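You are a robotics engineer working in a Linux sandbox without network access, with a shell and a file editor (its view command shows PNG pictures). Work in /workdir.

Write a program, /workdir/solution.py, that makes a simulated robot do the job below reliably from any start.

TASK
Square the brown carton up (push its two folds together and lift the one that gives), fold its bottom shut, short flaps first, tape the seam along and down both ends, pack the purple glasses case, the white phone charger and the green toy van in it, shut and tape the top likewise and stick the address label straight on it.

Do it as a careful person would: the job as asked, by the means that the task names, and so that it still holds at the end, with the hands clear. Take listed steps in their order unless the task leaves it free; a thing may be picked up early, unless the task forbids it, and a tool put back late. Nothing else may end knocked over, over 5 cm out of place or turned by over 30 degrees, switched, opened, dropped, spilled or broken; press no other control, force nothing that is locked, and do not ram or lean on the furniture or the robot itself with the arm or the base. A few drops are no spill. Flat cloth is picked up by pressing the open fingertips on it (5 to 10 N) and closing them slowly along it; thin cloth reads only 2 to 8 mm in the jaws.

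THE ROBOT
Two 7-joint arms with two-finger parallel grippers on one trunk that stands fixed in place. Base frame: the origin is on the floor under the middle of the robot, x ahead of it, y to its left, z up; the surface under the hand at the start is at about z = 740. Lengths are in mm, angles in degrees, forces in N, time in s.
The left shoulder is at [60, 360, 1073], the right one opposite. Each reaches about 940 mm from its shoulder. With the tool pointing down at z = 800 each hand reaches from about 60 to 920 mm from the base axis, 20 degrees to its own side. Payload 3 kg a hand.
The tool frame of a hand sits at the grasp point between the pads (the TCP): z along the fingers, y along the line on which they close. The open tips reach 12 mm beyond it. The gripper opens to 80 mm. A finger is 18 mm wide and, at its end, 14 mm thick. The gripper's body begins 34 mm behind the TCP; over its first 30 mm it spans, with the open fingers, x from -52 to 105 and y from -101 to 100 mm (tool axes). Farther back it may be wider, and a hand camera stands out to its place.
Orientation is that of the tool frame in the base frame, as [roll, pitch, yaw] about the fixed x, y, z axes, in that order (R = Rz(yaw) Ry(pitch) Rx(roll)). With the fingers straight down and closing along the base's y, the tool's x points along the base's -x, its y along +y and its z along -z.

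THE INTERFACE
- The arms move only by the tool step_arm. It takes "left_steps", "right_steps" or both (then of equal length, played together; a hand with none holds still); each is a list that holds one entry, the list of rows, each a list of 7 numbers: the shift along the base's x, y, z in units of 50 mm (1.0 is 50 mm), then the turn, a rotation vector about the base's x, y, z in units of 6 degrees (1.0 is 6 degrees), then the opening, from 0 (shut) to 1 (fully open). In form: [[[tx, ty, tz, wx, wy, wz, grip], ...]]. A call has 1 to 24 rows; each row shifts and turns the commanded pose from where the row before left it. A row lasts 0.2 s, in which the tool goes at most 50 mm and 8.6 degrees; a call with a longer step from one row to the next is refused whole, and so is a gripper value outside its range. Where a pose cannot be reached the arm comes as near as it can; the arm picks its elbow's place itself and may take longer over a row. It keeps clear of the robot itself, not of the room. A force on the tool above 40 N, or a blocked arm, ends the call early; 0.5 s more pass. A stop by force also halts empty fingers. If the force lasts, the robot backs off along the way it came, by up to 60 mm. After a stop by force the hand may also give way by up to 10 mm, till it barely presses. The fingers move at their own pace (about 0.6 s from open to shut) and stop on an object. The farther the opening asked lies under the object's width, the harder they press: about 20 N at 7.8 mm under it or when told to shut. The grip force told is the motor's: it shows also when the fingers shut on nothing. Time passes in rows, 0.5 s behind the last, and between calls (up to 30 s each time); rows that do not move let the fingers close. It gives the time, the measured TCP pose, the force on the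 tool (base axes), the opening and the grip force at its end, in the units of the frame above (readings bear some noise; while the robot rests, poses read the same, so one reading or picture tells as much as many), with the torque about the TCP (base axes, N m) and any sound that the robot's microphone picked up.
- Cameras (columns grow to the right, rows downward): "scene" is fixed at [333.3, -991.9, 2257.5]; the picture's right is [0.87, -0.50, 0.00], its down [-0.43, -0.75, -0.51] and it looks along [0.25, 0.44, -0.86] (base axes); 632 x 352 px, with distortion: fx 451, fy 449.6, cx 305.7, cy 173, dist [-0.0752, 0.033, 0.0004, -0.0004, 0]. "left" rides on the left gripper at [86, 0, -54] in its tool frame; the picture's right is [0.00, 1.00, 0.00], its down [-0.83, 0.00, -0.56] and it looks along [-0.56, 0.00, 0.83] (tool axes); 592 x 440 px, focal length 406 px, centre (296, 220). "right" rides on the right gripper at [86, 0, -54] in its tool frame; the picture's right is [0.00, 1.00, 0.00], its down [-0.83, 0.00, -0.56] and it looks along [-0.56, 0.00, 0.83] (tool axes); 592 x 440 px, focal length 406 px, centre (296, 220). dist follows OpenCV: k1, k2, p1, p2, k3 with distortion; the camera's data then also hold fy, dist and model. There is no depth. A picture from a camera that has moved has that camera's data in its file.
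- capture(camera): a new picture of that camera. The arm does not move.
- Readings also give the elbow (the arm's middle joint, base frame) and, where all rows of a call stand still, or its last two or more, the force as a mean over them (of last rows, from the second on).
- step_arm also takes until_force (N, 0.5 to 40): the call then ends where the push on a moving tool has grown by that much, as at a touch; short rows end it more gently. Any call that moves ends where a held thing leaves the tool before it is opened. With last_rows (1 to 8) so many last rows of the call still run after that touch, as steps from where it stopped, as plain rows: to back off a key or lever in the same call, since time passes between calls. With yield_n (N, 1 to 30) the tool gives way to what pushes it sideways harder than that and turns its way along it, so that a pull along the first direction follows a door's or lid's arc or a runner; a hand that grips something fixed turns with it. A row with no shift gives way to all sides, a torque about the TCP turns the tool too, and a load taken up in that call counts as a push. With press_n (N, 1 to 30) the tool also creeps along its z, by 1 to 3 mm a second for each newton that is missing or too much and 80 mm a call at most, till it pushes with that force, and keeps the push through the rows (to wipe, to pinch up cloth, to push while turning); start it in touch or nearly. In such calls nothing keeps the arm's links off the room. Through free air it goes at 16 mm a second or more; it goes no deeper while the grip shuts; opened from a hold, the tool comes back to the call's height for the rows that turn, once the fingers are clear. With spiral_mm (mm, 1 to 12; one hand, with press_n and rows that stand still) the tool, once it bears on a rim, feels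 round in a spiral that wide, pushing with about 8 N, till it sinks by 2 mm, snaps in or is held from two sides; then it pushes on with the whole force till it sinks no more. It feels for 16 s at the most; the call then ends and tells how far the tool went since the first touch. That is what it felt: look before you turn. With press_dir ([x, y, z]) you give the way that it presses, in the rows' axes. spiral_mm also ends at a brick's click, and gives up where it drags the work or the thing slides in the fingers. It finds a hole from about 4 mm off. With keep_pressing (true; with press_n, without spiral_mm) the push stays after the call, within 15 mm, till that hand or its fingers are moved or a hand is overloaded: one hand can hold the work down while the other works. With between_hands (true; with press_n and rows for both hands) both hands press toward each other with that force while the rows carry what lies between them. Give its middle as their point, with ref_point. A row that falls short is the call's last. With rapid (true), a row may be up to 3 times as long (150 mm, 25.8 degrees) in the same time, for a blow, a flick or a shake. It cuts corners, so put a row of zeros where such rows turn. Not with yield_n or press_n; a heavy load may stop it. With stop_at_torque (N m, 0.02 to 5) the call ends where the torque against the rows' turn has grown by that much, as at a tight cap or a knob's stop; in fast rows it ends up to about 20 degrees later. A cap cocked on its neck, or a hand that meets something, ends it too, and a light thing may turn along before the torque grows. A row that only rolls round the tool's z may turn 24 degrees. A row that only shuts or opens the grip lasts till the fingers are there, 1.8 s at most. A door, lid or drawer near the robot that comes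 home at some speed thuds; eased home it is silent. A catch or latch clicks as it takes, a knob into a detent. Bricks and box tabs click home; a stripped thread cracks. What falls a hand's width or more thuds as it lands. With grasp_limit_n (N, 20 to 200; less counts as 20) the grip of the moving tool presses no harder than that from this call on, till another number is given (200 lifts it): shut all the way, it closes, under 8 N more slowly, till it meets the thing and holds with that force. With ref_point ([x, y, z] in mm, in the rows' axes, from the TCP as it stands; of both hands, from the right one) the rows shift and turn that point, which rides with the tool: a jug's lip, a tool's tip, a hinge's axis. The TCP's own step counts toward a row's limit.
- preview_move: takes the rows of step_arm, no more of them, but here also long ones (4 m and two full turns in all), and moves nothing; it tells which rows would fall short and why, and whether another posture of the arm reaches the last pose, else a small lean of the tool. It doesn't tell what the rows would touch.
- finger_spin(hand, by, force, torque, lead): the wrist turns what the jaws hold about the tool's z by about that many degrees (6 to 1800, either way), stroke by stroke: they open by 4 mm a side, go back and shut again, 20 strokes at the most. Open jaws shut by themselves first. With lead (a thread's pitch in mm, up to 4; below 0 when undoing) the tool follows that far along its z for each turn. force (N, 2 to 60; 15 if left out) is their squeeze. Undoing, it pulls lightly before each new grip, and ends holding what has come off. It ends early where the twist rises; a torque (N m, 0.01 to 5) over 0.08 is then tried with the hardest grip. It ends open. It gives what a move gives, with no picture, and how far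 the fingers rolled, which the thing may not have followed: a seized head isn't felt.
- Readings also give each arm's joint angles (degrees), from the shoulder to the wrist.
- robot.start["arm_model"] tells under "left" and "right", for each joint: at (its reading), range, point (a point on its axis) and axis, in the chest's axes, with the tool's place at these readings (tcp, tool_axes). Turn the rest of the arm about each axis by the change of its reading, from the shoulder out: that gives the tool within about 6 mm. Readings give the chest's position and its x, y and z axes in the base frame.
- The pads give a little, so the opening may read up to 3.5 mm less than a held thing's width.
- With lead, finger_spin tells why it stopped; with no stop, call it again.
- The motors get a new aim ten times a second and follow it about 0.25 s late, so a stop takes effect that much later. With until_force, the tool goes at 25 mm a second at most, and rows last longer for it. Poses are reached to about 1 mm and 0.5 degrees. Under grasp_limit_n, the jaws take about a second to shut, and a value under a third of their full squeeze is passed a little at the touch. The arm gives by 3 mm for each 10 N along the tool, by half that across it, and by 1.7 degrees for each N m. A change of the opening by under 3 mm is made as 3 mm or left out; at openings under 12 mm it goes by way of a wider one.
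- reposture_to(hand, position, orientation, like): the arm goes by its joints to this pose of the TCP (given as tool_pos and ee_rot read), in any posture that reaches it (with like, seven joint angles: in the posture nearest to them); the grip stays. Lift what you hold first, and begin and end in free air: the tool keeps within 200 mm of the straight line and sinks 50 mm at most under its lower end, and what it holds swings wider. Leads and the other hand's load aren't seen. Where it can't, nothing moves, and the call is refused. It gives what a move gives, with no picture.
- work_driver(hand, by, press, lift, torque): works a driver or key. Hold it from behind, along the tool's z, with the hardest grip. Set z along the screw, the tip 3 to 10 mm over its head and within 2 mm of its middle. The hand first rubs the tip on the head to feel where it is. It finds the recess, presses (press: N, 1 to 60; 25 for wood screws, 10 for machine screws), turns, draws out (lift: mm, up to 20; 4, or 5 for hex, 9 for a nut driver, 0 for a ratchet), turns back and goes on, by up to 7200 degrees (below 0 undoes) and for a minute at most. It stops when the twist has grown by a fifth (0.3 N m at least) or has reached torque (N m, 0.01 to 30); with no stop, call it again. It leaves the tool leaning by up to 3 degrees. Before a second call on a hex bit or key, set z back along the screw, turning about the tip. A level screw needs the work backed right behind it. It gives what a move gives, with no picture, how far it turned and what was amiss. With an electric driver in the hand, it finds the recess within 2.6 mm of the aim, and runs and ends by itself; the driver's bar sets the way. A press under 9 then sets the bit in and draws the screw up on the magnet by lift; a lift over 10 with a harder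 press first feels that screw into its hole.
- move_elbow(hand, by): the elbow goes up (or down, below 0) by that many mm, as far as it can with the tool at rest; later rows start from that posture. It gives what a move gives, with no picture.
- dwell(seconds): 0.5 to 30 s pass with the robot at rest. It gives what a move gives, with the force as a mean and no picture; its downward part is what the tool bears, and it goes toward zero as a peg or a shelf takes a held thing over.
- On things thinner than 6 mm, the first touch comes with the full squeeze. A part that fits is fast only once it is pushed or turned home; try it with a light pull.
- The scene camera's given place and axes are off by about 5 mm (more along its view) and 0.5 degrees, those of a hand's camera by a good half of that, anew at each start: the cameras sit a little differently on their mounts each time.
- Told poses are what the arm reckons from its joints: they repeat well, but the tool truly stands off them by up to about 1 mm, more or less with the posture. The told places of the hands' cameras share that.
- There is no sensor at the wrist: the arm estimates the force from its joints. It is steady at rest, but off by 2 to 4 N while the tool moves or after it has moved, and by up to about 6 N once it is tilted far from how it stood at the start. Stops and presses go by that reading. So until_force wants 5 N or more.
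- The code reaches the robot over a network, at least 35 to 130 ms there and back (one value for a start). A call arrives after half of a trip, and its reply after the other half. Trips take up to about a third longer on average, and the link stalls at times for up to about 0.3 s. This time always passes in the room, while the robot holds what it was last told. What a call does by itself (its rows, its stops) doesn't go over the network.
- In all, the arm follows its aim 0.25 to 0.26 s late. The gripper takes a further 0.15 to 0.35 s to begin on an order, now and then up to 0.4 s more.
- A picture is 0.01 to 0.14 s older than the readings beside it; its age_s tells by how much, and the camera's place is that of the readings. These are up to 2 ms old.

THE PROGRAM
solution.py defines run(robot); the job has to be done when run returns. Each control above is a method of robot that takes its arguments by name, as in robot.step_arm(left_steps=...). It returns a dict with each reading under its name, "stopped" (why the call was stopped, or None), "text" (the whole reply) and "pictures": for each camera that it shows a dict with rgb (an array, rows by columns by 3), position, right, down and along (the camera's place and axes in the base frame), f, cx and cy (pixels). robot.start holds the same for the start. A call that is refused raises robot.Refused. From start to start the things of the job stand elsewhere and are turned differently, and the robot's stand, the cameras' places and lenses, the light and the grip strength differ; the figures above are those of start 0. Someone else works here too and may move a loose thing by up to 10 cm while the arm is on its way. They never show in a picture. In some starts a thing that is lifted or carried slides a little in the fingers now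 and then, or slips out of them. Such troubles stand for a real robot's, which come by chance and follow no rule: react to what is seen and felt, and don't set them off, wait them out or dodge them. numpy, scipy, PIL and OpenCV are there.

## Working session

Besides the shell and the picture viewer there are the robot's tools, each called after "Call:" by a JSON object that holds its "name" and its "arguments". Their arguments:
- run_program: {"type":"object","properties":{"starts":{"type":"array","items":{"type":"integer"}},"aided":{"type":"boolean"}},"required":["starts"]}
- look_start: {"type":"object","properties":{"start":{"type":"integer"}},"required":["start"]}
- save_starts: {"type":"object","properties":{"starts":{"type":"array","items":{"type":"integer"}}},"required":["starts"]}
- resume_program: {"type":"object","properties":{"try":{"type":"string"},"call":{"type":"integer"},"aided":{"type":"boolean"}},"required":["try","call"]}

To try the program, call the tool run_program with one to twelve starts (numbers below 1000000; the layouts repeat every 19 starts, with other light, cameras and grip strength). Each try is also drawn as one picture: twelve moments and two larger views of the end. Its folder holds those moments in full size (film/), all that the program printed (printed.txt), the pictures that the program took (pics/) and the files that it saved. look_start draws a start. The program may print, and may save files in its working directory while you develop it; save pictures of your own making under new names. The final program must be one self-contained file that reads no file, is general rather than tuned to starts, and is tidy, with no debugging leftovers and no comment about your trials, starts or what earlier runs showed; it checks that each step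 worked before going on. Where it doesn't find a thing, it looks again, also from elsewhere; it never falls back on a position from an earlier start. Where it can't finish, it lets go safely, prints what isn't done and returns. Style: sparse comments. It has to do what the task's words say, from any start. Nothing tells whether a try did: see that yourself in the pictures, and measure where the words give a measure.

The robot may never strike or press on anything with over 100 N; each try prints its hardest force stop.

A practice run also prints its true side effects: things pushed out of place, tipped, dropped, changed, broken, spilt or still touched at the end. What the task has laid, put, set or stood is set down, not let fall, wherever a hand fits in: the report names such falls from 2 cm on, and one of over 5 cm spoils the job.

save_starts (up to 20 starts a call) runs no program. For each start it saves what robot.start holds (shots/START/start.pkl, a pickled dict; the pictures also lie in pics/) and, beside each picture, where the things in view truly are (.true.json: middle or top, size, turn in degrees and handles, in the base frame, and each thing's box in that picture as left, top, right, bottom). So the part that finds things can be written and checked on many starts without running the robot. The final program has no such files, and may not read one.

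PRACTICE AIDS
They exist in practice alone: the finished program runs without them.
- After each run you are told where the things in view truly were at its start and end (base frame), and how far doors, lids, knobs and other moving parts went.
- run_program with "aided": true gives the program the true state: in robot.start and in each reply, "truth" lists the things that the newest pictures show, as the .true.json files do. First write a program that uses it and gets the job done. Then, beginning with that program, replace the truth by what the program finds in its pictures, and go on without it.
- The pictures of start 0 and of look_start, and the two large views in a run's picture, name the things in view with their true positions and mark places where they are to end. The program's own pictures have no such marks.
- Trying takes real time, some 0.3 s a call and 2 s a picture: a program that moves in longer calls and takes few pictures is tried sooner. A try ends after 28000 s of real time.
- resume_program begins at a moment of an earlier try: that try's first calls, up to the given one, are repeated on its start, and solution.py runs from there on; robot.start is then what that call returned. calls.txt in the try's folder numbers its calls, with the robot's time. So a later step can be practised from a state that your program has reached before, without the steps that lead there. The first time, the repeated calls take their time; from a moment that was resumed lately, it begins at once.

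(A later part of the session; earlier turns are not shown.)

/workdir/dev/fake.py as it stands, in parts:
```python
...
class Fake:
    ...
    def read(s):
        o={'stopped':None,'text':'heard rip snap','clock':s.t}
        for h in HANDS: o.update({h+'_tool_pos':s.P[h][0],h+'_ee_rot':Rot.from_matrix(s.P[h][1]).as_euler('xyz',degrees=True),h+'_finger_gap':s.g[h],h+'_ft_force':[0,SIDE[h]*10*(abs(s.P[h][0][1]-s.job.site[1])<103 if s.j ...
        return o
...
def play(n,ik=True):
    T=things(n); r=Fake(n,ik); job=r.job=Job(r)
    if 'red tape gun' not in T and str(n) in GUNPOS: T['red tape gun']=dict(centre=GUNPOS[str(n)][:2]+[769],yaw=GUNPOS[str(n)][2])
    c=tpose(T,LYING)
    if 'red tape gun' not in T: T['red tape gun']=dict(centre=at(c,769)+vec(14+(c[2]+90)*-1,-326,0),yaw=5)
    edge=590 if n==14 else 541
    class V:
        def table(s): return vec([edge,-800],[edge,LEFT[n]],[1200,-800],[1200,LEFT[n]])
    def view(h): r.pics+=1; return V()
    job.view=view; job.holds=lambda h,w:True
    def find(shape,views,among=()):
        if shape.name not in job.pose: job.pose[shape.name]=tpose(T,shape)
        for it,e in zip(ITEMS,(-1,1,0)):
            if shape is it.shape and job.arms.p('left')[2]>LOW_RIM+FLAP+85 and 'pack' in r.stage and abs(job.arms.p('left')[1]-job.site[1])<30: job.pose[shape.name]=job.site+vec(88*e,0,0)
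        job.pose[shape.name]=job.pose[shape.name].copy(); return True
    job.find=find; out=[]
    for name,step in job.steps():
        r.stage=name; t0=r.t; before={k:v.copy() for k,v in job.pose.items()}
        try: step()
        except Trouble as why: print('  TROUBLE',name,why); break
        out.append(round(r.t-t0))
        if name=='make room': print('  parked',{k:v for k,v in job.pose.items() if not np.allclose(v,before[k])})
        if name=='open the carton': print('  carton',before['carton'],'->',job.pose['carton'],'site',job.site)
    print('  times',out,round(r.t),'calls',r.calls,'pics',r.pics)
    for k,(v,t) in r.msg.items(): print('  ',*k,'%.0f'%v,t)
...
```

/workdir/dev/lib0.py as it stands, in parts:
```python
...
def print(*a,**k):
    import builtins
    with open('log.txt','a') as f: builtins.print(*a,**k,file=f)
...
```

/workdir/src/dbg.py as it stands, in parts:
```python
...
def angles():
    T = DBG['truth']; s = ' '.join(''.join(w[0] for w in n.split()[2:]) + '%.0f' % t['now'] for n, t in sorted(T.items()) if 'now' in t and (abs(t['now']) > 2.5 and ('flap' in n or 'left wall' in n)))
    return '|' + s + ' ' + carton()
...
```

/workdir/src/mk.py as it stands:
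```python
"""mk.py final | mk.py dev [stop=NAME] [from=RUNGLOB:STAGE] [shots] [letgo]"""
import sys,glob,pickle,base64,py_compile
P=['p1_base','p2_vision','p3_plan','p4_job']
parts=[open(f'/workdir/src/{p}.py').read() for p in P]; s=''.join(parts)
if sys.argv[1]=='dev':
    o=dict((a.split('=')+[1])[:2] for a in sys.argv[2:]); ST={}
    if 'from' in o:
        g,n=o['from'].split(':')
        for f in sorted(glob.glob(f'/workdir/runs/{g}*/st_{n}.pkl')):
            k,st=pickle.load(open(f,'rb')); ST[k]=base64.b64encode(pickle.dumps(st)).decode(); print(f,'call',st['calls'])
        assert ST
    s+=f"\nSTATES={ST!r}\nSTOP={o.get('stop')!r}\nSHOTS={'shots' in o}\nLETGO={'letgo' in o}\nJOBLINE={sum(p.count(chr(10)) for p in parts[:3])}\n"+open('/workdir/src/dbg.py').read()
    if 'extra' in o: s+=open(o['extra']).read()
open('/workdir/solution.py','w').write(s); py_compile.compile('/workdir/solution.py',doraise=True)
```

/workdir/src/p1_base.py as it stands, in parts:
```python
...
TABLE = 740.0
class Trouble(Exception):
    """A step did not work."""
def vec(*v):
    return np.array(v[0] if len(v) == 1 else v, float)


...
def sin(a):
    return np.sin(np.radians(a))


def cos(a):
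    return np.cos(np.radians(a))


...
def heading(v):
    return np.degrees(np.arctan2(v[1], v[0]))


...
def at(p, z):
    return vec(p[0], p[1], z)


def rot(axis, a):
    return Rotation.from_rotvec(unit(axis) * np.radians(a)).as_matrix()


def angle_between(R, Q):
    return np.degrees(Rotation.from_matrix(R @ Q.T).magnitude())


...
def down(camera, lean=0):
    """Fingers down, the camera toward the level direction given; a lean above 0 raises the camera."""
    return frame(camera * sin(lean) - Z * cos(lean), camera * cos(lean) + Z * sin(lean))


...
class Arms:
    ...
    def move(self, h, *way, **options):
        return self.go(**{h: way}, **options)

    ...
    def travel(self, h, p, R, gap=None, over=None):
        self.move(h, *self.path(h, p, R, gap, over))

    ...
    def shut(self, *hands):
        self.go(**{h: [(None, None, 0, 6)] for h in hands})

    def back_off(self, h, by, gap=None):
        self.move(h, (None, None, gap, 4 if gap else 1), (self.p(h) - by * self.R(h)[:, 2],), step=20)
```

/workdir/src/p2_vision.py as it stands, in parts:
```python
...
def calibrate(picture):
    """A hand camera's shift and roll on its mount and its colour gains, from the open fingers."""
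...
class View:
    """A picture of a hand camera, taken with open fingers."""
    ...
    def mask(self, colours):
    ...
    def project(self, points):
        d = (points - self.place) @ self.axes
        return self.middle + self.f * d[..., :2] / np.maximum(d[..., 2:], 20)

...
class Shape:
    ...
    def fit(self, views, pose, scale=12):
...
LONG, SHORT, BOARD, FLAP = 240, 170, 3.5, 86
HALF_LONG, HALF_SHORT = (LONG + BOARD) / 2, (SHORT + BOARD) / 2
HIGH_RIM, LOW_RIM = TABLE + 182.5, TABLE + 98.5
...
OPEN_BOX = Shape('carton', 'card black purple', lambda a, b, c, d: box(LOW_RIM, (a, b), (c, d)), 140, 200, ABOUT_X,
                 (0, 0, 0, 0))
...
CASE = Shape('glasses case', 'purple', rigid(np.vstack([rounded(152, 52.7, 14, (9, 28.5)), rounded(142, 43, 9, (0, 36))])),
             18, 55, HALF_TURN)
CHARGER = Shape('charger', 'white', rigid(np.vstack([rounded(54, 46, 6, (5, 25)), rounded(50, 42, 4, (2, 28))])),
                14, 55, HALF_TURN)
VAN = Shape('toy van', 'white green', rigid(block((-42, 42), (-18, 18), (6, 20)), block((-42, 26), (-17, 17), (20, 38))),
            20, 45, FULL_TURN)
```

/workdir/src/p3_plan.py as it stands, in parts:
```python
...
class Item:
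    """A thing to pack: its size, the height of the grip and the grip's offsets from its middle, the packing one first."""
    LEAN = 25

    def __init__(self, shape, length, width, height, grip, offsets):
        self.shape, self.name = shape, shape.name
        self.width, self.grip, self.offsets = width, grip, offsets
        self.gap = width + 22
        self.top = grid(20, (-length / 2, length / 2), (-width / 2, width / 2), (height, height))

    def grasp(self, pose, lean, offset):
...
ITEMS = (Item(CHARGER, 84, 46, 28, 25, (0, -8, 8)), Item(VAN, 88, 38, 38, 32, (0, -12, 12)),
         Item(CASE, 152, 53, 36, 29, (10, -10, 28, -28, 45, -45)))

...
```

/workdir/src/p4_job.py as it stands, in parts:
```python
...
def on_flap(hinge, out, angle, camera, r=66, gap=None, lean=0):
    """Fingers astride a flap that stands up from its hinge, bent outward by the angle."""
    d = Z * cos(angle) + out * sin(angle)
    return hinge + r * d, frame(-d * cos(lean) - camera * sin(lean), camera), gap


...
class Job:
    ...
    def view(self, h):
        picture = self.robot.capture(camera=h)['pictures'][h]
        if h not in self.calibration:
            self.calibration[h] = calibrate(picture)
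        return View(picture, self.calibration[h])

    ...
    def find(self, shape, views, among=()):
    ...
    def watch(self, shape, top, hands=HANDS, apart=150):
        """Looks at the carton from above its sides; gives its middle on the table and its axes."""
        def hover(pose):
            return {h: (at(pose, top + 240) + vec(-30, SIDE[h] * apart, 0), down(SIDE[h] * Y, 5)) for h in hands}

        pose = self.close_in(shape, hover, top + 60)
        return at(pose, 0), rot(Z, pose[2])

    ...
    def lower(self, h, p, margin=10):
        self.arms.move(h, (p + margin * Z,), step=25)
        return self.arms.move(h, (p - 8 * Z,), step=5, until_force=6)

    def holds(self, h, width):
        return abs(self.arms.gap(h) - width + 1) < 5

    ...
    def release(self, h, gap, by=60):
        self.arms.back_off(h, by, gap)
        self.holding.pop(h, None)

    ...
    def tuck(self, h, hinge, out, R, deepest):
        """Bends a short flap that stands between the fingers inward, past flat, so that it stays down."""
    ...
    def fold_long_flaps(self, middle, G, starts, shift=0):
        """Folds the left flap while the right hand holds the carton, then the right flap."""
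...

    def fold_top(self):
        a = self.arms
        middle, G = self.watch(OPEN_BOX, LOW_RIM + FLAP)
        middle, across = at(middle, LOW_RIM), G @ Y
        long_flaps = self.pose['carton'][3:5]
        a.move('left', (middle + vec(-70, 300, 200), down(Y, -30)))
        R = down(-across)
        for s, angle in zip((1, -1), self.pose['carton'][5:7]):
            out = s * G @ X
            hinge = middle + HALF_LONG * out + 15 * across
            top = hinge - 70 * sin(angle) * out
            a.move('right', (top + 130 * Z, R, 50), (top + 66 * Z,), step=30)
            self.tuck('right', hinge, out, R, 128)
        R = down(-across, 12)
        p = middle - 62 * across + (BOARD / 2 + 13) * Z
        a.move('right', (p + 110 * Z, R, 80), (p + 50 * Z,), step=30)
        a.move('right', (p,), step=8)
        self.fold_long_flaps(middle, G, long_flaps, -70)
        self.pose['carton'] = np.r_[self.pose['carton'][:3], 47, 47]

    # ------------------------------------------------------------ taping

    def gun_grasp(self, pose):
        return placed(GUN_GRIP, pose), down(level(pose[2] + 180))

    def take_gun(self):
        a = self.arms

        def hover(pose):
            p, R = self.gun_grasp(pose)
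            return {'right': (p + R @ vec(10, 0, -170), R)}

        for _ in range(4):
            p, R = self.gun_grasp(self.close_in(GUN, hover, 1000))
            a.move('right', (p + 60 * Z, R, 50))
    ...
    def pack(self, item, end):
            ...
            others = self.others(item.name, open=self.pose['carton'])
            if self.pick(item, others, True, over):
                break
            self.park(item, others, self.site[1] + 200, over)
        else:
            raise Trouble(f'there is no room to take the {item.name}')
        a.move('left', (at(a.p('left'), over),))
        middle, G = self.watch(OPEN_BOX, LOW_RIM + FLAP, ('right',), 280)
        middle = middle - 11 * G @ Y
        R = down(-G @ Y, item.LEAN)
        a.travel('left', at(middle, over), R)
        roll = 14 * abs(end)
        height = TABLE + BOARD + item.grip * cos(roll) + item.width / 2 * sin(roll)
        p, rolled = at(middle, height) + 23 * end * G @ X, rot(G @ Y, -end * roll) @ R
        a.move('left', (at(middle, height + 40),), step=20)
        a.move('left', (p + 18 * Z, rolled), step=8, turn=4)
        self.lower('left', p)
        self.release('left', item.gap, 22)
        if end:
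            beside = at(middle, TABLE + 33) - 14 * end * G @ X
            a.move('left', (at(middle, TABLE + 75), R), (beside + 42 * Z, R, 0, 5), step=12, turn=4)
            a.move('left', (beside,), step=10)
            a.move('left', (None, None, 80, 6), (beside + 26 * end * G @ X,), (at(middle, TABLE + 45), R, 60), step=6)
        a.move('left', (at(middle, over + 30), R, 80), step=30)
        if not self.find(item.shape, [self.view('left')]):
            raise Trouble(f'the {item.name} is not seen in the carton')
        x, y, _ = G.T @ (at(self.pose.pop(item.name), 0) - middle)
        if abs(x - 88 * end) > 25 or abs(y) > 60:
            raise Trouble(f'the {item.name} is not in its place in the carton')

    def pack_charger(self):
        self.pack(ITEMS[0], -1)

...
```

```bash
cd /workdir; python3 - <<'E'
s=open('src/p4_job.py').read()
a=s.index("        middle = middle - 11 * G @ Y"); b=s.index("        if not self.find(item.shape, [self.view('left')]):")
s=s[:a]+"""        R = down(-G @ Y, item.LEAN)

        def within(x, z):
            \"\"\"The hand is nearly as long as the carton, so it has to tilt to reach off the middle.\"\"\"
            tilt = np.interp(x, (-23, -18, 0, 14, 18), (14, 6, 0, 0, -5))
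            return middle + G @ vec(x, -7, TABLE + z), rot(G @ Y, tilt) @ R

        a.travel('left', *within(0, over - TABLE))
        x = (-23, 0, 18)[end + 1]
        p, tilted = within(x, 0)
        tilt = angle_between(tilted, R)
        height = BOARD + item.grip * cos(tilt) + item.width / 2 * sin(tilt)
        a.move('left', within(0, height + 40), step=20)
        a.move('left', within(x, height + 18), step=8, turn=4)
        self.lower('left', p + height * Z)
        self.release('left', item.gap - (0 if end else 10), 22)
        if end:
            x = 14 if end < 0 else -18
            a.move('left', within(0, 75), (*within(x, 75), 0, 5), step=12, turn=4)
            a.move('left', within(x, 34), step=10, until_force=10)
            a.move('left', (None, None, 80, 6), within(12 * end, 34), (*within(0, 45), 60), step=6)
        a.move('left', (*within(0, 95), 80), within(0, over + 30 - TABLE), step=30)
"""+s[b:]
open('src/p4_job.py','w').write(s)
s=open('src/p3_plan.py').read()
s=s.replace("LEAN = 25","LEAN = 23").replace("(10, -10, 28, -28, 45, -45)","(7, -10, 28, -28, 45, -45)")
open('src/p3_plan.py','w').write(s)
E
python3 dev/fake.py 9 2>&1 | grep -e pack -e TROUBLE -e Error -e times| cut -c1-150; python3 src/mk.py dev from=040:tape_bottom shots
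```

```text
  times [2, 18, 37, 19, 20, 43, 21, 80, 28, 18, 39, 33, 37, 59, 80, 18, 45] 596 calls 241 pics 37
   pack the charger release:130 left table -0 
   pack the case look_from:42 left reach 2 [ 676.   29. 1003.]
   pack the case pack:540 left reach 2 [680.  29. 984.]
/workdir/runs/040_start9/st_tape_bottom.pkl call 118
```

Call:
{"name": "resume_program", "arguments": {"try": "040_start9", "call": 118, "aided": true}}

```text
start 9: the program ran to its end; ended at 360 s after 49 calls; force stops 0; side effects: none; picture: runs/044_start9/film.png
truly, at the start (base frame, mm): brown carton middle [735.0, -185.0, 742.0], turned -90.0 degrees; purple glasses case middle [675.0, 5.0, 758.0], turned 2.0 degrees; brown carton inside top [690.0, -185.0, 828.0], turned -90.0 degrees; white phone charger middle [598.0, 195.0, 754.0], turned 123.0 degrees; green toy van middle [699.0, 145.0, 759.0], turned -99.0 degrees; address label middle [875.0, 55.0, 815.0], turned -90.0 degrees; brown carton back bottom flap middle [641.0, -355.0, 752.0], turned to 0.0 degrees (shut 90.0, open 0.0); brown carton right bottom flap middle [645.0, -390.0, 745.0], turned to -0.0 degrees (shut 90.0, open 0.0); brown carton back wall middle [735.0, -355.0, 752.0], turned to 178.0 degrees (shut 90.0, open 0.0); brown carton right wall middle [735.0, -391.0, 745.0], turned to 2.0 degrees (shut 90.0, open 0.0); brown carton front bottom flap middle [641.0, -185.0, 742.0], turned to 0.0 degrees (shut 90.0, open 0.0); brown carton left bottom flap middle [645.0, -150.0, 749.0], turned to 0.0 degrees (shut 90.0, open 0.0); brown carton back top flap middle [829.0, -355.0, 752.0], turned to 0.0 degrees (shut 90.0, open 0.0); brown carton right top flap middle [825.0, -390.0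, 745.0], turned to -0.0 degrees (shut 90.0, open 0.0); red tape gun middle [749.0, -596.0, 769.0], turned 10.0 degrees; brown carton left wall middle [735.0, -150.0, 749.0], turned to 2.0 degrees (shut 90.0, open 0.0)
truly, at the end (base frame, mm): brown carton middle [643.0, -216.0, 792.0], turned 180.0 degrees; purple glasses case middle [785.0, 259.0, 758.0], turned -45.0 degrees; brown carton inside top [644.0, -129.0, 748.0], turned 180.0 degrees; white phone charger middle [551.0, -129.0, 761.0], turned 2.0 degrees; address label middle [875.0, 55.0, 815.0], turned -90.0 degrees; brown carton front top flap middle [643.0, -246.0, 874.0], turned to -44.8 degrees (shut 90.0, open 0.0); brown carton right top flap middle [520.0, -128.0, 882.0], turned to 1.1 degrees (shut 90.0, open 0.0); brown carton left top flap middle [764.0, -130.0, 882.0], turned to -1.4 degrees (shut 90.0, open 0.0); brown carton back top flap middle [638.0, -12.0, 874.0], turned to -44.3 degrees (shut 90.0, open 0.0); brown carton back wall middle [638.0, -42.0, 792.0], turned to 92.2 degrees (shut 90.0, open 0.0); brown carton left wall middle [763.0, -130.0, 792.0], turned to 87.8 degrees (shut 90.0, open 0.0); brown carton right wall middle [519.0, -128.0, 792.0], turned to 87.8 degrees (shut 90.0, open 0.0); brown carton front bottom flap middle [644.0, -173.0, 742.0], turned to 90.2 degrees (shut 90.0, open 0.0); brown carton back bottom flap middle [638.0, -85.0, 742.0], turned to 90.2 degrees (shut 90.0, open 0.0); brown carton left bottom flap middle [719.0, -131.0, 746.0], turned to 89.9 degrees (shut 90.0, open 0.0); brown carton right bottom flap middle [562.0, -127.0, 746.0], turned to 89.9 degrees (shut 90.0, open 0.0)
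truly, parts that move: brown carton back bottom flap turns from 90 (shut) to 0 (open) degrees: 0 at the start, 0 to 90.3 on the way, 90.2 at the end; brown carton right bottom flap turns from 90 (shut) to 0 (open) degrees: -0 at the start, -0 to 90 on the way, 89.9 at the end; brown carton back wall turns from 90 (shut) to 0 (open) degrees: 178 at the start, 92.2 to 178 on the way, 92.2 at the end; brown carton right wall turns from 90 (shut) to 0 (open) degrees: 2 at the start, 2 to 87.8 on the way, 87.8 at the end; brown carton front bottom flap turns from 90 (shut) to 0 (open) degrees: 0 at the start, 0 to 90.2 on the way, 90.2 at the end; brown carton left bottom flap turns from 90 (shut) to 0 (open) degrees: 0 at the start, 0 to 90 on the way, 89.9 at the end; brown carton back top flap turns from 90 (shut) to 0 (open) degrees: 0 at the start, -44.3 to 1.6 on the way, -44.3 at the end; brown carton right top flap turns from 90 (shut) to 0 (open) degrees: -0 at the start, -0 to 1.1 on the way, 1.1 at the end
FAILED pack_charger the charger is not seen in the carton
```

```bash
cd /workdir; sed -i "s/and ('flap' in n or 'left wall' in n))/and ('flap' in n or 'left wall' in n) and not ('bottom' in n and abs(t['now'] - 90) < 2) and not ('wall' in n and abs(t['now'] - 89) < 2))/" src/dbg.py; sed -n '/== pack_charger/,$p' runs/044_start9/log.txt | sed -e 's/[blfr]bf90 //g' -e 's/lw88 //' | grep -v -e " pick:1[12][0-9] .*[0-9] $" | cut -c1-190; ls runs/044_start9/v*.png | xargs -n1 basename | tr '\n' ' '
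```

```text
== pack_charger
143 t320 look_from:42 L 583,187,897 F-1,0,2 g80 |btf-44 ftf-45 @640,-130,746 bl-88 
   see charger 0.93 [605.  201.1  33.4] true ([598.0, 195.0, 754.0], 123.0, 0) 0.0s
150 t331 pack:531 L 586,189,986 F0,-2,1 g45 |btf-44 ftf-45 @640,-129,843 tf-1 
151 t332 look_from:42 R 610,-406,1165 F1,-0,2 g80 |btf-44 ftf-45 @640,-129,843 tf-1 
   see carton 0.91 [ 642.5 -128.1    0.6  -46.8  -46.2    2.9   -0.3] true |btf-44 ftf-45 @640,-129,843 tf-1 0.0s
153 t338 pack:540 L 632,-70,986 F-0,-2,-2 g45 |btf-44 ftf-45 @640,-130,746 bl-88 
154 t340 pack:540 L 644,-134,987 F-2,-1,-3 g45 |btf-44 ftf-45 @640,-129,742 bf-1 
155 t342 pack:545 L 643,-135,814 F-2,-2,-1 g45 |btf-44 ftf-45 @640,-129,742 bf-1 
156 t344 pack:546 L 621,-136,794 F-1,-1,-1 g45 |btf-44 ftf-45 @640,-129,742 bf-1 
157 t345 lower:98 L 621,-136,785 F-1,-2,-2 g45 |btf-44 ftf-45 @640,-129,742 bf-1 
158 t346 lower:99 L 621,-135,774 F-1,-1,-1 g45 |btf-44 ftf-45 @640,-129,742 bf-1 stopped in row 4 (left hand): the force on the tool changed by as much as was asked; the commanded pose now l
159 t348 release:130 L 625,-126,793 F-1,-1,-1 g68 |btf-44 ftf-45 @640,-129,742 bf-1 
160 t351 pack:551 L 656,-135,815 F-3,-1,-2 g0 |btf-44 ftf-45 @640,-129,742 bf-1 
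161 t353 pack:552 L 656,-135,773 F-2,-2,-1 g0 |btf-44 ftf-45 @640,-129,742 bf-1 
162 t358 pack:553 L 642,-136,785 F-3,-3,-1 g60 |btf-44 ftf-45 @640,-129,742 bf-1 
163 t360 pack:554 L 642,-136,1013 F-2,-1,-0 g80 |btf-44 ftf-45 @640,-129,742 bf-1 
   see charger 0.00 [605.  201.1  33.4] true ([551.0, -129.0, 761.0], 2.0, 0) 0.0s
FAILED the charger is not seen in the carton
v120l.png v121r.png v131s.png v134l.png v135r.png v140l.png v141r.png v142s.png v144l.png v152r.png v164l.png v165s.png v166l.png v167r.png 
```

```bash
cd /workdir; cat dev/tv.py; cat > dev/t_in.py <<'E'
import json,glob
for f in('p1_base','p2_vision','p3_plan'): exec(open(f'/workdir/src/{f}.py').read())
np.set_printoptions(precision=2,suppress=True,linewidth=200)
def load(n):
    c=json.load(open(f'/workdir/runs/{n}.json')); c['rgb']=cv2.imread(f'/workdir/runs/{n}.png')[...,::-1].copy(); return c
cal=calibrate(load(glob.glob('/workdir/runs/039_start9/v00?l.png')[0][14:-4]))
for n in('043_start9/v164l','043_start9/v186l','043_start9/v217l','044_start9/v164l'):
    c=load(n); v=View(c,cal)
    for sh,t in((CHARGER,'white phone charger'),(VAN,'green toy van'),(CASE,'purple glasses case')):
        T=c['truth'].get(t)
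        if not T or T['centre'][1]>0: continue
        px=v.project(vec(*T['centre'][:2],T['foot_top_z'][1])).astype(int)
        print(n,sh.name,T['centre'],'hsv',v.hsv[:,px[1]-6:px[1]+6,px[0]-6:px[0]+6].mean((1,2)),'card',np.percentile(v.hsv[1][v.mask('card')>0],[2,10,50]),[sh.fit([v],vec(T['centre'][0]+15,T['centre'][1]-10,a)) for a in(-90,)])
E
python3 dev/t_in.py
```

```text
# usage: tv.py RUN SHAPE pic[,pic] [near...]  -> overlay in pics/m.png
exec(open('/workdir/dev/t_vis.py').read().split("if __name__")[0])
def setup(run):
    D=glob.glob(f'/workdir/runs/{run}*')[0]+'/'; st=D.split('start')[1].strip('/')
    F=[f for f in sorted(glob.glob(f'/workdir/runs/*_start{st}/v002l.png'))][-1][:-9]
    P={'l':load(F+'v002l'),'r':load(F+'v003r')}; cal={k:calibrate(c) for k,c in P.items()}
    table=cv2.convexHull(np.float32(np.vstack([View(P[k],cal[k]).table() for k in 'lr'])))
    def V(n):
        c=load(D+'v'+n); v=View(c,cal[n[-1]]); v.c=c; return v
    return V,table
def tint(v,S,q):
    c=dict(v.c); m=v.mask(S.colours)>0; im=c['rgb'].copy(); im[~m]=im[~m]//3+40; c['rgb']=im
    return overlay(v,c,[(S,q)] if q is not None else [])
if __name__=='__main__':
    V,table=setup(sys.argv[1]); S=globals()[sys.argv[2]]; vs=[V(n) for n in sys.argv[3].split(',')]
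    s,q=S.search(vs,table,vec([float(x) for x in sys.argv[4:]]) if sys.argv[4:] else None); print('%.2f'%s,q)
    show([tint(v,S,q) for v in vs],len(vs),.7)
043_start9/v164l charger [553.0, -130.0, 761.0] hsv [22.58  0.08  1.84] card [0.35 0.38 0.48] [(np.float64(0.7668502098387555), array([ 552.26, -131.44,  -87.69]))]
043_start9/v186l charger [561.0, -128.0, 761.0] hsv [19.96  0.06  1.69] card [0.35 0.37 0.49] [(np.float64(0.7618270960209523), array([ 562.67, -130.06,  -86.37]))]
043_start9/v186l toy van [721.0, -122.0, 766.0] hsv [22.31  0.05  2.08] card [0.35 0.37 0.49] [(np.float64(0.8038372504581618), array([ 724.49, -119.97,  -83.67]))]
043_start9/v217l charger [564.0, -128.0, 761.0] hsv [22.07  0.06  1.7 ] card [0.36 0.39 0.47] [(np.float64(0.805208264668615), array([ 564.63, -132.71,  -86.3 ]))]
043_start9/v217l toy van [730.0, -122.0, 766.0] hsv [21.77  0.06  2.11] card [0.36 0.39 0.47] [(np.float64(0.8310227196343348), array([ 733.26, -119.99,  -89.24]))]
043_start9/v217l glasses case [659.0, -118.0, 762.0] hsv [284.77   0.51   0.94] card [0.36 0.39 0.47] [(np.float64(0.833307965737561), array([ 661.31, -116.1 ,  -82.86]))]
044_start9/v164l charger [551.0, -129.0, 761.0] hsv [21.02  0.06  1.63] card [0.34 0.37 0.48] [(np.float64(0.7503762412644739), array([ 550.01, -127.51,  -85.67]))]
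```

```bash
cd /workdir; python3 - <<'E'
s=open('src/p4_job.py').read()
a=s.index("        if end:\n            x = 14 if end"); b=s.index("    def pack_charger")
s=s[:a]+"""        del self.pose[item.name]
        for _ in range(2):
            if end:
                x = 14 if end < 0 else -18
                a.move('left', within(0, 75), (*within(x, 75), 0, 5), step=20, turn=4)
                a.move('left', within(x, 34), step=10, until_force=10)
                a.move('left', (None, None, 80, 6), within(12 * end, 34), (*within(0, 45), 60), step=6)
            a.move('left', (*within(0, 95), 80), within(0, over + 30 - TABLE), step=30)
            view = self.view('left')
            score, pose = max((item.shape.fit([view], np.r_[within(x, 0)[0][:2], heading(G @ X) + turn])
                               for x in (30 * end, 85 * end) for turn in (-90, 90)), key=lambda fit: fit[0])
            if score < .45:
                raise Trouble(f'the {item.name} is not seen in the carton')
            if (at(pose, 0) - middle) @ G @ X * end >= 62 * abs(end):
                return
        raise Trouble(f'the {item.name} is in the way in the carton')

"""+s[b:]
open('src/p4_job.py','w').write(s)
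s=open('dev/fake.py').read()
s=s.replace("    job.find=find; out=[]","    job.find=find; out=[]\n    for it,e in zip(ITEMS,(-1,1,0)): it.shape.fit=lambda v,q,e=e:(.8,job.site+vec(88*e,0,0))")
open('dev/fake.py','w').write(s)
E
python3 dev/fake.py noik 9 2>&1 | grep -e pack -e TROUBLE -e Error -e times| cut -c1-150; python3 src/mk.py dev from=040:tape_bottom shots
```

```text
  times [2, 18, 37, 19, 20, 43, 21, 80, 28, 18, 39, 33, 37, 59, 80, 18, 45] 595 calls 241 pics 37
   pack the charger release:130 left table -0 
   pack the case look_from:42 left reach 2 [ 676.   29. 1003.]
   pack the case pack:540 left reach 2 [680.  29. 984.]
/workdir/runs/040_start9/st_tape_bottom.pkl call 118
```

Call:
{"name": "resume_program", "arguments": {"try": "040_start9", "call": 118, "aided": true}}

```text
start 9: the program ran to its end; ended at 467 s after 108 calls; force stops 1, the hardest at 49 N; side effects: post carton left top is still touched; picture: runs/045_start9/film.png
truly, at the start (base frame, mm): brown carton middle [735.0, -185.0, 742.0], turned -90.0 degrees; purple glasses case middle [675.0, 5.0, 758.0], turned 2.0 degrees; brown carton inside top [690.0, -185.0, 828.0], turned -90.0 degrees; white phone charger middle [598.0, 195.0, 754.0], turned 123.0 degrees; green toy van middle [699.0, 145.0, 759.0], turned -99.0 degrees; address label middle [875.0, 55.0, 815.0], turned -90.0 degrees; brown carton back bottom flap middle [641.0, -355.0, 752.0], turned to 0.0 degrees (shut 90.0, open 0.0); brown carton right bottom flap middle [645.0, -390.0, 745.0], turned to -0.0 degrees (shut 90.0, open 0.0); brown carton back wall middle [735.0, -355.0, 752.0], turned to 178.0 degrees (shut 90.0, open 0.0); brown carton right wall middle [735.0, -391.0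, 745.0], turned to 2.0 degrees (shut 90.0, open 0.0); brown carton front bottom flap middle [641.0, -185.0, 742.0], turned to 0.0 degrees (shut 90.0, open 0.0); brown carton left bottom flap middle [645.0, -150.0, 749.0], turned to 0.0 degrees (shut 90.0, open 0.0); brown carton back top flap middle [829.0, -355.0, 752.0], turned to 0.0 degrees (shut 90.0, open 0.0); brown carton right top flap middle [825.0, -390.0, 745.0], turned to -0.0 degrees (shut 90.0, open 0.0); red tape gun middle [749.0, -596.0, 769.0], turned 10.0 degrees; brown carton left wall middle [735.0, -150.0, 749.0], turned to 2.0 degrees (shut 90.0, open 0.0)
truly, at the end (base frame, mm): brown carton middle [615.0, -218.0, 792.0], turned 180.0 degrees; purple glasses case middle [614.0, -133.0, 762.0], turned -89.0 degrees; brown carton inside top [615.0, -131.0, 748.0], turned 180.0 degrees; green toy van middle [688.0, -135.0, 766.0], turned -97.0 degrees; address label middle [875.0, 55.0, 815.0], turned -90.0 degrees; brown carton left top flap middle [733.0, -131.0, 882.0], turned to 0.7 degrees (shut 90.0, open 0.0); brown carton left wall middle [734.0, -131.0, 792.0], turned to 87.8 degrees (shut 90.0, open 0.0); brown carton back top flap middle [610.0, -14.0, 874.0], turned to -43.9 degrees (shut 90.0, open 0.0); brown carton left bottom flap middle [691.0, -133.0, 746.0], turned to 89.9 degrees (shut 90.0, open 0.0); brown carton back wall middle [609.0, -44.0, 792.0], turned to 92.2 degrees (shut 90.0, open 0.0); brown carton front top flap middle [615.0, -248.0, 874.0], turned to -44.5 degrees (shut 90.0, open 0.0); brown carton back bottom flap middle [609.0, -87.0, 742.0], turned to 90.1 degrees (shut 90.0, open 0.0); brown carton front bottom flap middle [615.0, -175.0, 742.0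], turned to 90.1 degrees (shut 90.0, open 0.0); brown carton right top flap middle [490.0, -131.0, 882.0], turned to -0.5 degrees (shut 90.0, open 0.0); brown carton right bottom flap middle [533.0, -129.0, 746.0], turned to 89.9 degrees (shut 90.0, open 0.0); brown carton right wall middle [490.0, -130.0, 792.0], turned to 87.8 degrees (shut 90.0, open 0.0)
truly, parts that move: brown carton back bottom flap turns from 90 (shut) to 0 (open) degrees: 0 at the start, 0 to 90.3 on the way, 90.1 at the end; brown carton right bottom flap turns from 90 (shut) to 0 (open) degrees: -0 at the start, -0 to 90 on the way, 89.9 at the end; brown carton back wall turns from 90 (shut) to 0 (open) degrees: 178 at the start, 92.2 to 178 on the way, 92.2 at the end; brown carton right wall turns from 90 (shut) to 0 (open) degrees: 2 at the start, 2 to 87.8 on the way, 87.8 at the end; brown carton front bottom flap turns from 90 (shut) to 0 (open) degrees: 0 at the start, 0 to 90.2 on the way, 90.1 at the end; brown carton left bottom flap turns from 90 (shut) to 0 (open) degrees: 0 at the start, 0 to 90 on the way, 89.9 at the end; brown carton back top flap turns from 90 (shut) to 0 (open) degrees: 0 at the start, -44.1 to 1.6 on the way, -43.9 at the end; brown carton right top flap turns from 90 (shut) to 0 (open) degrees: -0 at the start, -0.5 to 1.1 on the way, -0.5 at the end
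FAILED fold_top stopped in row 16 (right hand): the force on the tool passed its limit at 49 N (the readings are from after the stop); the commanded pose is now the measured one
```

```bash
cd /workdir; sed -n '/== pack_van/,$p' runs/045_start9/log.txt | grep -v -e " pick:1[12][0-9] .*[0-9] $" | sed -e 's/stopped in row.*as was asked.*/TOUCH/' | cut -c1-170; ls runs/045_start9/v*.png | xargs -n1 basename | tr '\n' ' '
```

```text
== pack_van
166 t363 look_from:42 L 700,166,903 F-0,-2,-0 g80 |btf-44 ftf-45 @640,-128,746 bl-88 
   see toy van 0.94 [698.9 144.5 260.5] true ([699.0, 145.0, 759.0], -99.0, 0) 0.0s
173 t373 pack:531 L 701,165,984 F-1,-1,-3 g35 |btf-44 ftf-45 @640,-128,746 bl-88 
174 t375 look_from:42 R 612,-409,1165 F2,0,1 g80 |btf-44 ftf-45 @640,-128,746 bl-88 
   see carton 0.89 [ 643.8 -127.2    0.9  -44.9  -46.8    2.5   -0.9] true |btf-44 ftf-45 @640,-128,843 tf0 0.1s
176 t377 pack:540 L 643,-134,984 F-2,-2,-2 g35 |btf-44 ftf-45 @640,-128,742 bf0 
177 t379 pack:545 L 643,-134,817 F-2,-1,-2 g35 |btf-44 ftf-45 @640,-128,742 bf0 
178 t381 pack:546 L 661,-133,795 F-4,-2,-1 g35 |btf-44 ftf-45 @640,-128,742 bf0 
179 t382 lower:98 L 661,-134,788 F-2,-1,-0 g35 |btf-44 ftf-45 @640,-128,742 bf0 
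180 t383 lower:99 L 661,-133,777 F-1,-2,-0 g35 |btf-44 ftf-45 @640,-129,742 bf0 TOUCH
181 t386 release:130 L 659,-124,797 F-1,-0,-2 g60 |btf-44 ftf-45 @640,-129,742 bf0 
182 t388 pack:553 L 625,-136,815 F-1,-2,-2 g0 |btf-44 ftf-45 @640,-129,742 bf0 
183 t390 pack:554 L 625,-136,776 F-2,-2,-2 g0 |btf-44 ftf-45 @641,-129,742 bf0 TOUCH
184 t394 pack:555 L 645,-134,786 F-1,-2,-2 g60 |btf-44 ftf-44 @656,-129,742 bf-1 
185 t397 pack:556 L 645,-133,1015 F-1,-2,-1 g80 |btf-44 ftf-44 @656,-129,742 bf-1 
== done pack_van call 187 site [ 640. -130.    0.] edge 535
== pack_case
188 t402 look_from:42 L 719,113,996 F-0,0,1 g80 |btf-44 ftf-44 @656,-129,843 tf-1 
189 t407 look_from:42 L 769,278,898 F-1,-1,0 g80 |btf-44 ftf-44 @656,-129,843 tf-1 
   see glasses case 0.90 [785.2 260.5 135. ] true ([785.0, 259.0, 758.0], -45.0, 0) 0.0s
193 t412 pick:118 L 786,261,786 F-2,-1,1 g75 |btf-44 ftf-44 @656,-129,746 bl-89 TOUCH
195 t416 look_from:42 L 768,278,899 F-2,-0,0 g80 |btf-44 ftf-44 @656,-129,843 tf-1 
   see glasses case 0.92 [876.2 236.2 136.6] true ([875.0, 237.0, 758.0], -44.0, 0) 0.0s
197 t419 look_from:42 L 859,252,899 F-2,-2,-0 g80 |btf-44 ftf-44 @656,-129,843 tf-1 
   see glasses case 0.90 [875.2 237.6 136.1] true ([875.0, 237.0, 758.0], -44.0, 0) 0.0s
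204 t429 pack:531 L 864,249,983 F-0,-2,-2 g54 |btf-44 ftf-44 @656,-129,843 tf-1 
205 t430 look_from:42 R 614,-407,1164 F-1,0,2 g80 |btf-44 ftf-44 @656,-129,843 tf-1 
   see carton 0.90 [ 658.1 -129.9    0.2  -41.2  -45.3    1.    -1.8] true |btf-44 ftf-44 @656,-129,843 tf-1 0.1s
207 t436 pack:540 L 684,44,983 F1,1,-1 g54 |btf-44 ftf-44 @656,-129,843 tf-1 
208 t440 pack:540 L 657,-136,984 F-1,-1,-2 g54 |btf-44 ftf-44 @656,-129,742 bf-1 
209 t442 pack:545 L 657,-136,812 F-1,-2,-1 g54 |btf-44 ftf-44 @656,-129,742 bf-1 
210 t444 pack:546 L 657,-136,790 F-1,-2,-2 g54 |btf-44 ftf-44 @656,-129,742 bf-1 
211 t444 lower:98 L 656,-136,782 F0,0,-1 g54 |btf-44 ftf-44 @656,-129,742 bf-1 
212 t446 lower:99 L 657,-136,770 F-1,-1,-2 g54 |btf-44 ftf-44 @656,-129,742 bf-1 TOUCH
213 t448 release:130 L 657,-128,790 F-0,-2,-2 g65 |btf-44 ftf-44 @656,-129,742 bf-1 
214 t451 pack:556 L 658,-137,1014 F-2,-2,-0 g80 |btf-44 ftf-44 @656,-129,742 bf-1 
== done pack_case call 216 site [ 640. -130.    0.] edge 535
== fold_top
217 t456 look_from:42 L 628,21,1163 F-0,-1,0 g80 R 628,-280,1164 F-1,-0,1 g80 |btf-44 ftf-44 @656,-129,742 bf-1 
218 t458 look_from:42 L 628,21,1163 F-0,-0,0 g80 R 628,-280,1164 F-1,-1,1 g80 |btf-44 ftf-44 @656,-129,742 bf-1 
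   see carton 0.87 [ 656.6 -125.4   -0.3  -43.2  -47.2    0.2   -1.7] true |btf-44 ftf-44 @656,-129,742 bf-1 0.1s
221 t460 fold_top:346 L 586,175,1038 F-1,-3,-0 g80 |btf-44 ftf-44 @656,-129,843 tf-1 
222 t463 fold_top:352 R 778,-111,905 F1,-1,1 g50 |btf-44 ftf-44 @656,-129,742 bf-1 
223 t467 tuck:282 R 717,-112,890 F1,0,6 g40 |btf-44 ftf-44 @612,-131,742 bf-1 stopped in row 16 (right hand): the force on the tool passed its limit at 49 N (the readings
FAILED stopped in row 16 (right hand): the force on the tool passed its limit at 49 N (the readings are from after the stop); the commanded pose is now the measured one
v120l.png v121r.png v131s.png v134l.png v135r.png v140l.png v141r.png v142s.png v144l.png v152r.png v164l.png v165s.png v167l.png v175r.png v186l.png v187s.png v190l.png v196l.png v198l.png v206r.png v215l.png v216s.png v219l.png v220r.png v224s.png v225l.png v226r.png 
```

```bash
cd /workdir; python3 - <<'E'
s=open('src/p4_job.py').read()
a=s.index("    def fold_top(self):"); b=s.index("    # ------------------------------------------------------------ taping")
s=s[:a]+'''    def fold_top(self):
        """The left hand holds the carton by its long flap while the right bends the short flaps in and holds them down."""
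        a = self.arms

        def holding(middle, G, angle, r=66, gap=None):
            return on_flap(at(middle, LOW_RIM + BOARD) + HALF_SHORT * G @ Y, G @ Y, angle, -G @ X, r, gap)

        for _ in range(3):
            middle, G = self.watch(OPEN_BOX, LOW_RIM + FLAP)
            left, right, *short = self.pose['carton'][3:]
            a.travel('left', *holding(middle, G, -left, 125, 44), over=1040)
            if not a.move('left', holding(middle, G, -left), until_force=12):
                a.shut('left')
            if self.holds('left', 5):
                break
            a.back_off('left', 70, 44)
        else:
            raise Trouble('the fingers missed the long top flap')
        middle, G, R = at(self.site, LOW_RIM), np.eye(3), down(-Y)
        a.move('left', holding(middle, G, 60), step=8, turn=3)
        for out, angle in zip((X, -X), short):
            hinge = middle + HALF_LONG * out + 25 * Y
            top = hinge - 70 * sin(angle) * out
            a.move('right', (top + 130 * Z, R, 50), (top + 66 * Z,), step=30)
            self.tuck('right', hinge, out, R, 128)
        p = middle - 62 * Y + (BOARD / 2 + 13) * Z
        a.move('right', (p + 110 * Z, down(-Y, 12), 80), (p + 50 * Z,), step=30)
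        a.move('right', (p,), step=8)
        a.move('left', holding(middle, G, 48), step=8, turn=4)
        a.back_off('left', 50, 30)
        self.fold_long_flaps(middle, G, (-48, right), -70)
        self.pose['carton'] = np.r_[middle[:2], 0, 47, 47]

'''+s[b:]
s=s.replace("a.move('left', within(x, 34), step=10, until_force=10)","a.move('left', within(x, 37), step=10, until_force=10)").replace("within(12 * end, 34)","within(12 * end, 35)")
open('src/p4_job.py','w').write(s)
E
python3 dev/fake.py 9 14 2>&1 | grep -e "top shut" -e TROUBLE -e Error -e times| cut -c1-150; python3 src/mk.py dev from=045:pack_case shots
```

```text
  times [2, 18, 37, 19, 20, 43, 21, 80, 28, 18, 39, 33, 37, 73, 80, 18, 45] 609 calls 246 pics 37
   fold the top shut look_from:42 left reach 2 [ 614.  -51. 1090.]
   fold the top shut fold_long_flaps:333 hands 28 [570. -80. 874.] [ 640. -192.  853.]
  times [2, 18, 28, 18, 20, 43, 21, 79, 28, 18, 42, 65, 27, 73, 80, 17, 45] 624 calls 252 pics 38
   fold the top shut look_from:42 left reach 2 [ 626.  -32. 1090.]
   fold the top shut fold_long_flaps:333 hands 28 [609. -80. 874.] [ 679. -192.  853.]
/workdir/runs/045_start9/st_pack_case.pkl call 216
```

Call:
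{"name": "resume_program", "arguments": {"try": "045_start9", "call": 216, "aided": true}}

```text
start 9: the program ran to its end; ended at 679 s after 96 calls; force stops 0; side effects: none; picture: runs/046_start9/film.png
truly, at the start (base frame, mm): brown carton middle [735.0, -185.0, 742.0], turned -90.0 degrees; purple glasses case middle [675.0, 5.0, 758.0], turned 2.0 degrees; brown carton inside top [690.0, -185.0, 828.0], turned -90.0 degrees; white phone charger middle [598.0, 195.0, 754.0], turned 123.0 degrees; green toy van middle [699.0, 145.0, 759.0], turned -99.0 degrees; address label middle [875.0, 55.0, 815.0], turned -90.0 degrees; brown carton back bottom flap middle [641.0, -355.0, 752.0], turned to 0.0 degrees (shut 90.0, open 0.0); brown carton right bottom flap middle [645.0, -390.0, 745.0], turned to -0.0 degrees (shut 90.0, open 0.0); brown carton back wall middle [735.0, -355.0, 752.0], turned to 178.0 degrees (shut 90.0, open 0.0); brown carton right wall middle [735.0, -391.0, 745.0], turned to 2.0 degrees (shut 90.0, open 0.0); brown carton front bottom flap middle [641.0, -185.0, 742.0], turned to 0.0 degrees (shut 90.0, open 0.0); brown carton left bottom flap middle [645.0, -150.0, 749.0], turned to 0.0 degrees (shut 90.0, open 0.0); brown carton back top flap middle [829.0, -355.0, 752.0], turned to 0.0 degrees (shut 90.0, open 0.0); brown carton right top flap middle [825.0, -390.0, 745.0], turned to -0.0 degrees (shut 90.0, open 0.0); red tape gun middle [749.0, -596.0, 769.0], turned 10.0 degrees; brown carton left wall middle [735.0, -150.0, 749.0], turned to 2.0 degrees (shut 90.0, open 0.0)
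truly, at the end (base frame, mm): brown carton middle [640.0, -218.0, 792.0], turned 180.0 degrees; address label middle [628.0, -175.0, 845.0], turned -91.0 degrees; brown carton back top flap middle [635.0, -87.0, 843.0], turned to 90.2 degrees (shut 90.0, open 0.0); brown carton right top flap middle [559.0, -129.0, 839.0], turned to 89.9 degrees (shut 90.0, open 0.0); brown carton front top flap middle [640.0, -174.0, 843.0], turned to 90.2 degrees (shut 90.0, open 0.0); brown carton left top flap middle [716.0, -133.0, 839.0], turned to 89.9 degrees (shut 90.0, open 0.0); brown carton back wall middle [635.0, -44.0, 792.0], turned to 92.3 degrees (shut 90.0, open 0.0); brown carton right wall middle [516.0, -130.0, 792.0], turned to 87.7 degrees (shut 90.0, open 0.0); brown carton left wall middle [759.0, -131.0, 792.0], turned to 87.7 degrees (shut 90.0, open 0.0); label feeder middle [901.0, 55.0, 777.0], turned -90.0 degrees
truly, parts that move: brown carton back bottom flap turns from 90 (shut) to 0 (open) degrees: 0 at the start, 0 to 90.3 on the way, 90 at the end; brown carton right bottom flap turns from 90 (shut) to 0 (open) degrees: -0 at the start, -0 to 90 on the way, 89.7 at the end; brown carton back wall turns from 90 (shut) to 0 (open) degrees: 178 at the start, 92.2 to 178 on the way, 92.3 at the end; brown carton right wall turns from 90 (shut) to 0 (open) degrees: 2 at the start, 2 to 87.8 on the way, 87.7 at the end; brown carton front bottom flap turns from 90 (shut) to 0 (open) degrees: 0 at the start, 0 to 90.2 on the way, 90 at the end; brown carton left bottom flap turns from 90 (shut) to 0 (open) degrees: 0 at the start, 0 to 90 on the way, 89.7 at the end; brown carton back top flap turns from 90 (shut) to 0 (open) degrees: 0 at the start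, -60.9 to 90.3 on the way, 90.2 at the end; brown carton right top flap turns from 90 (shut) to 0 (open) degrees: -0 at the start, -0.5 to 124.1 on the way, 89.9 at the end
ALL DONE
```

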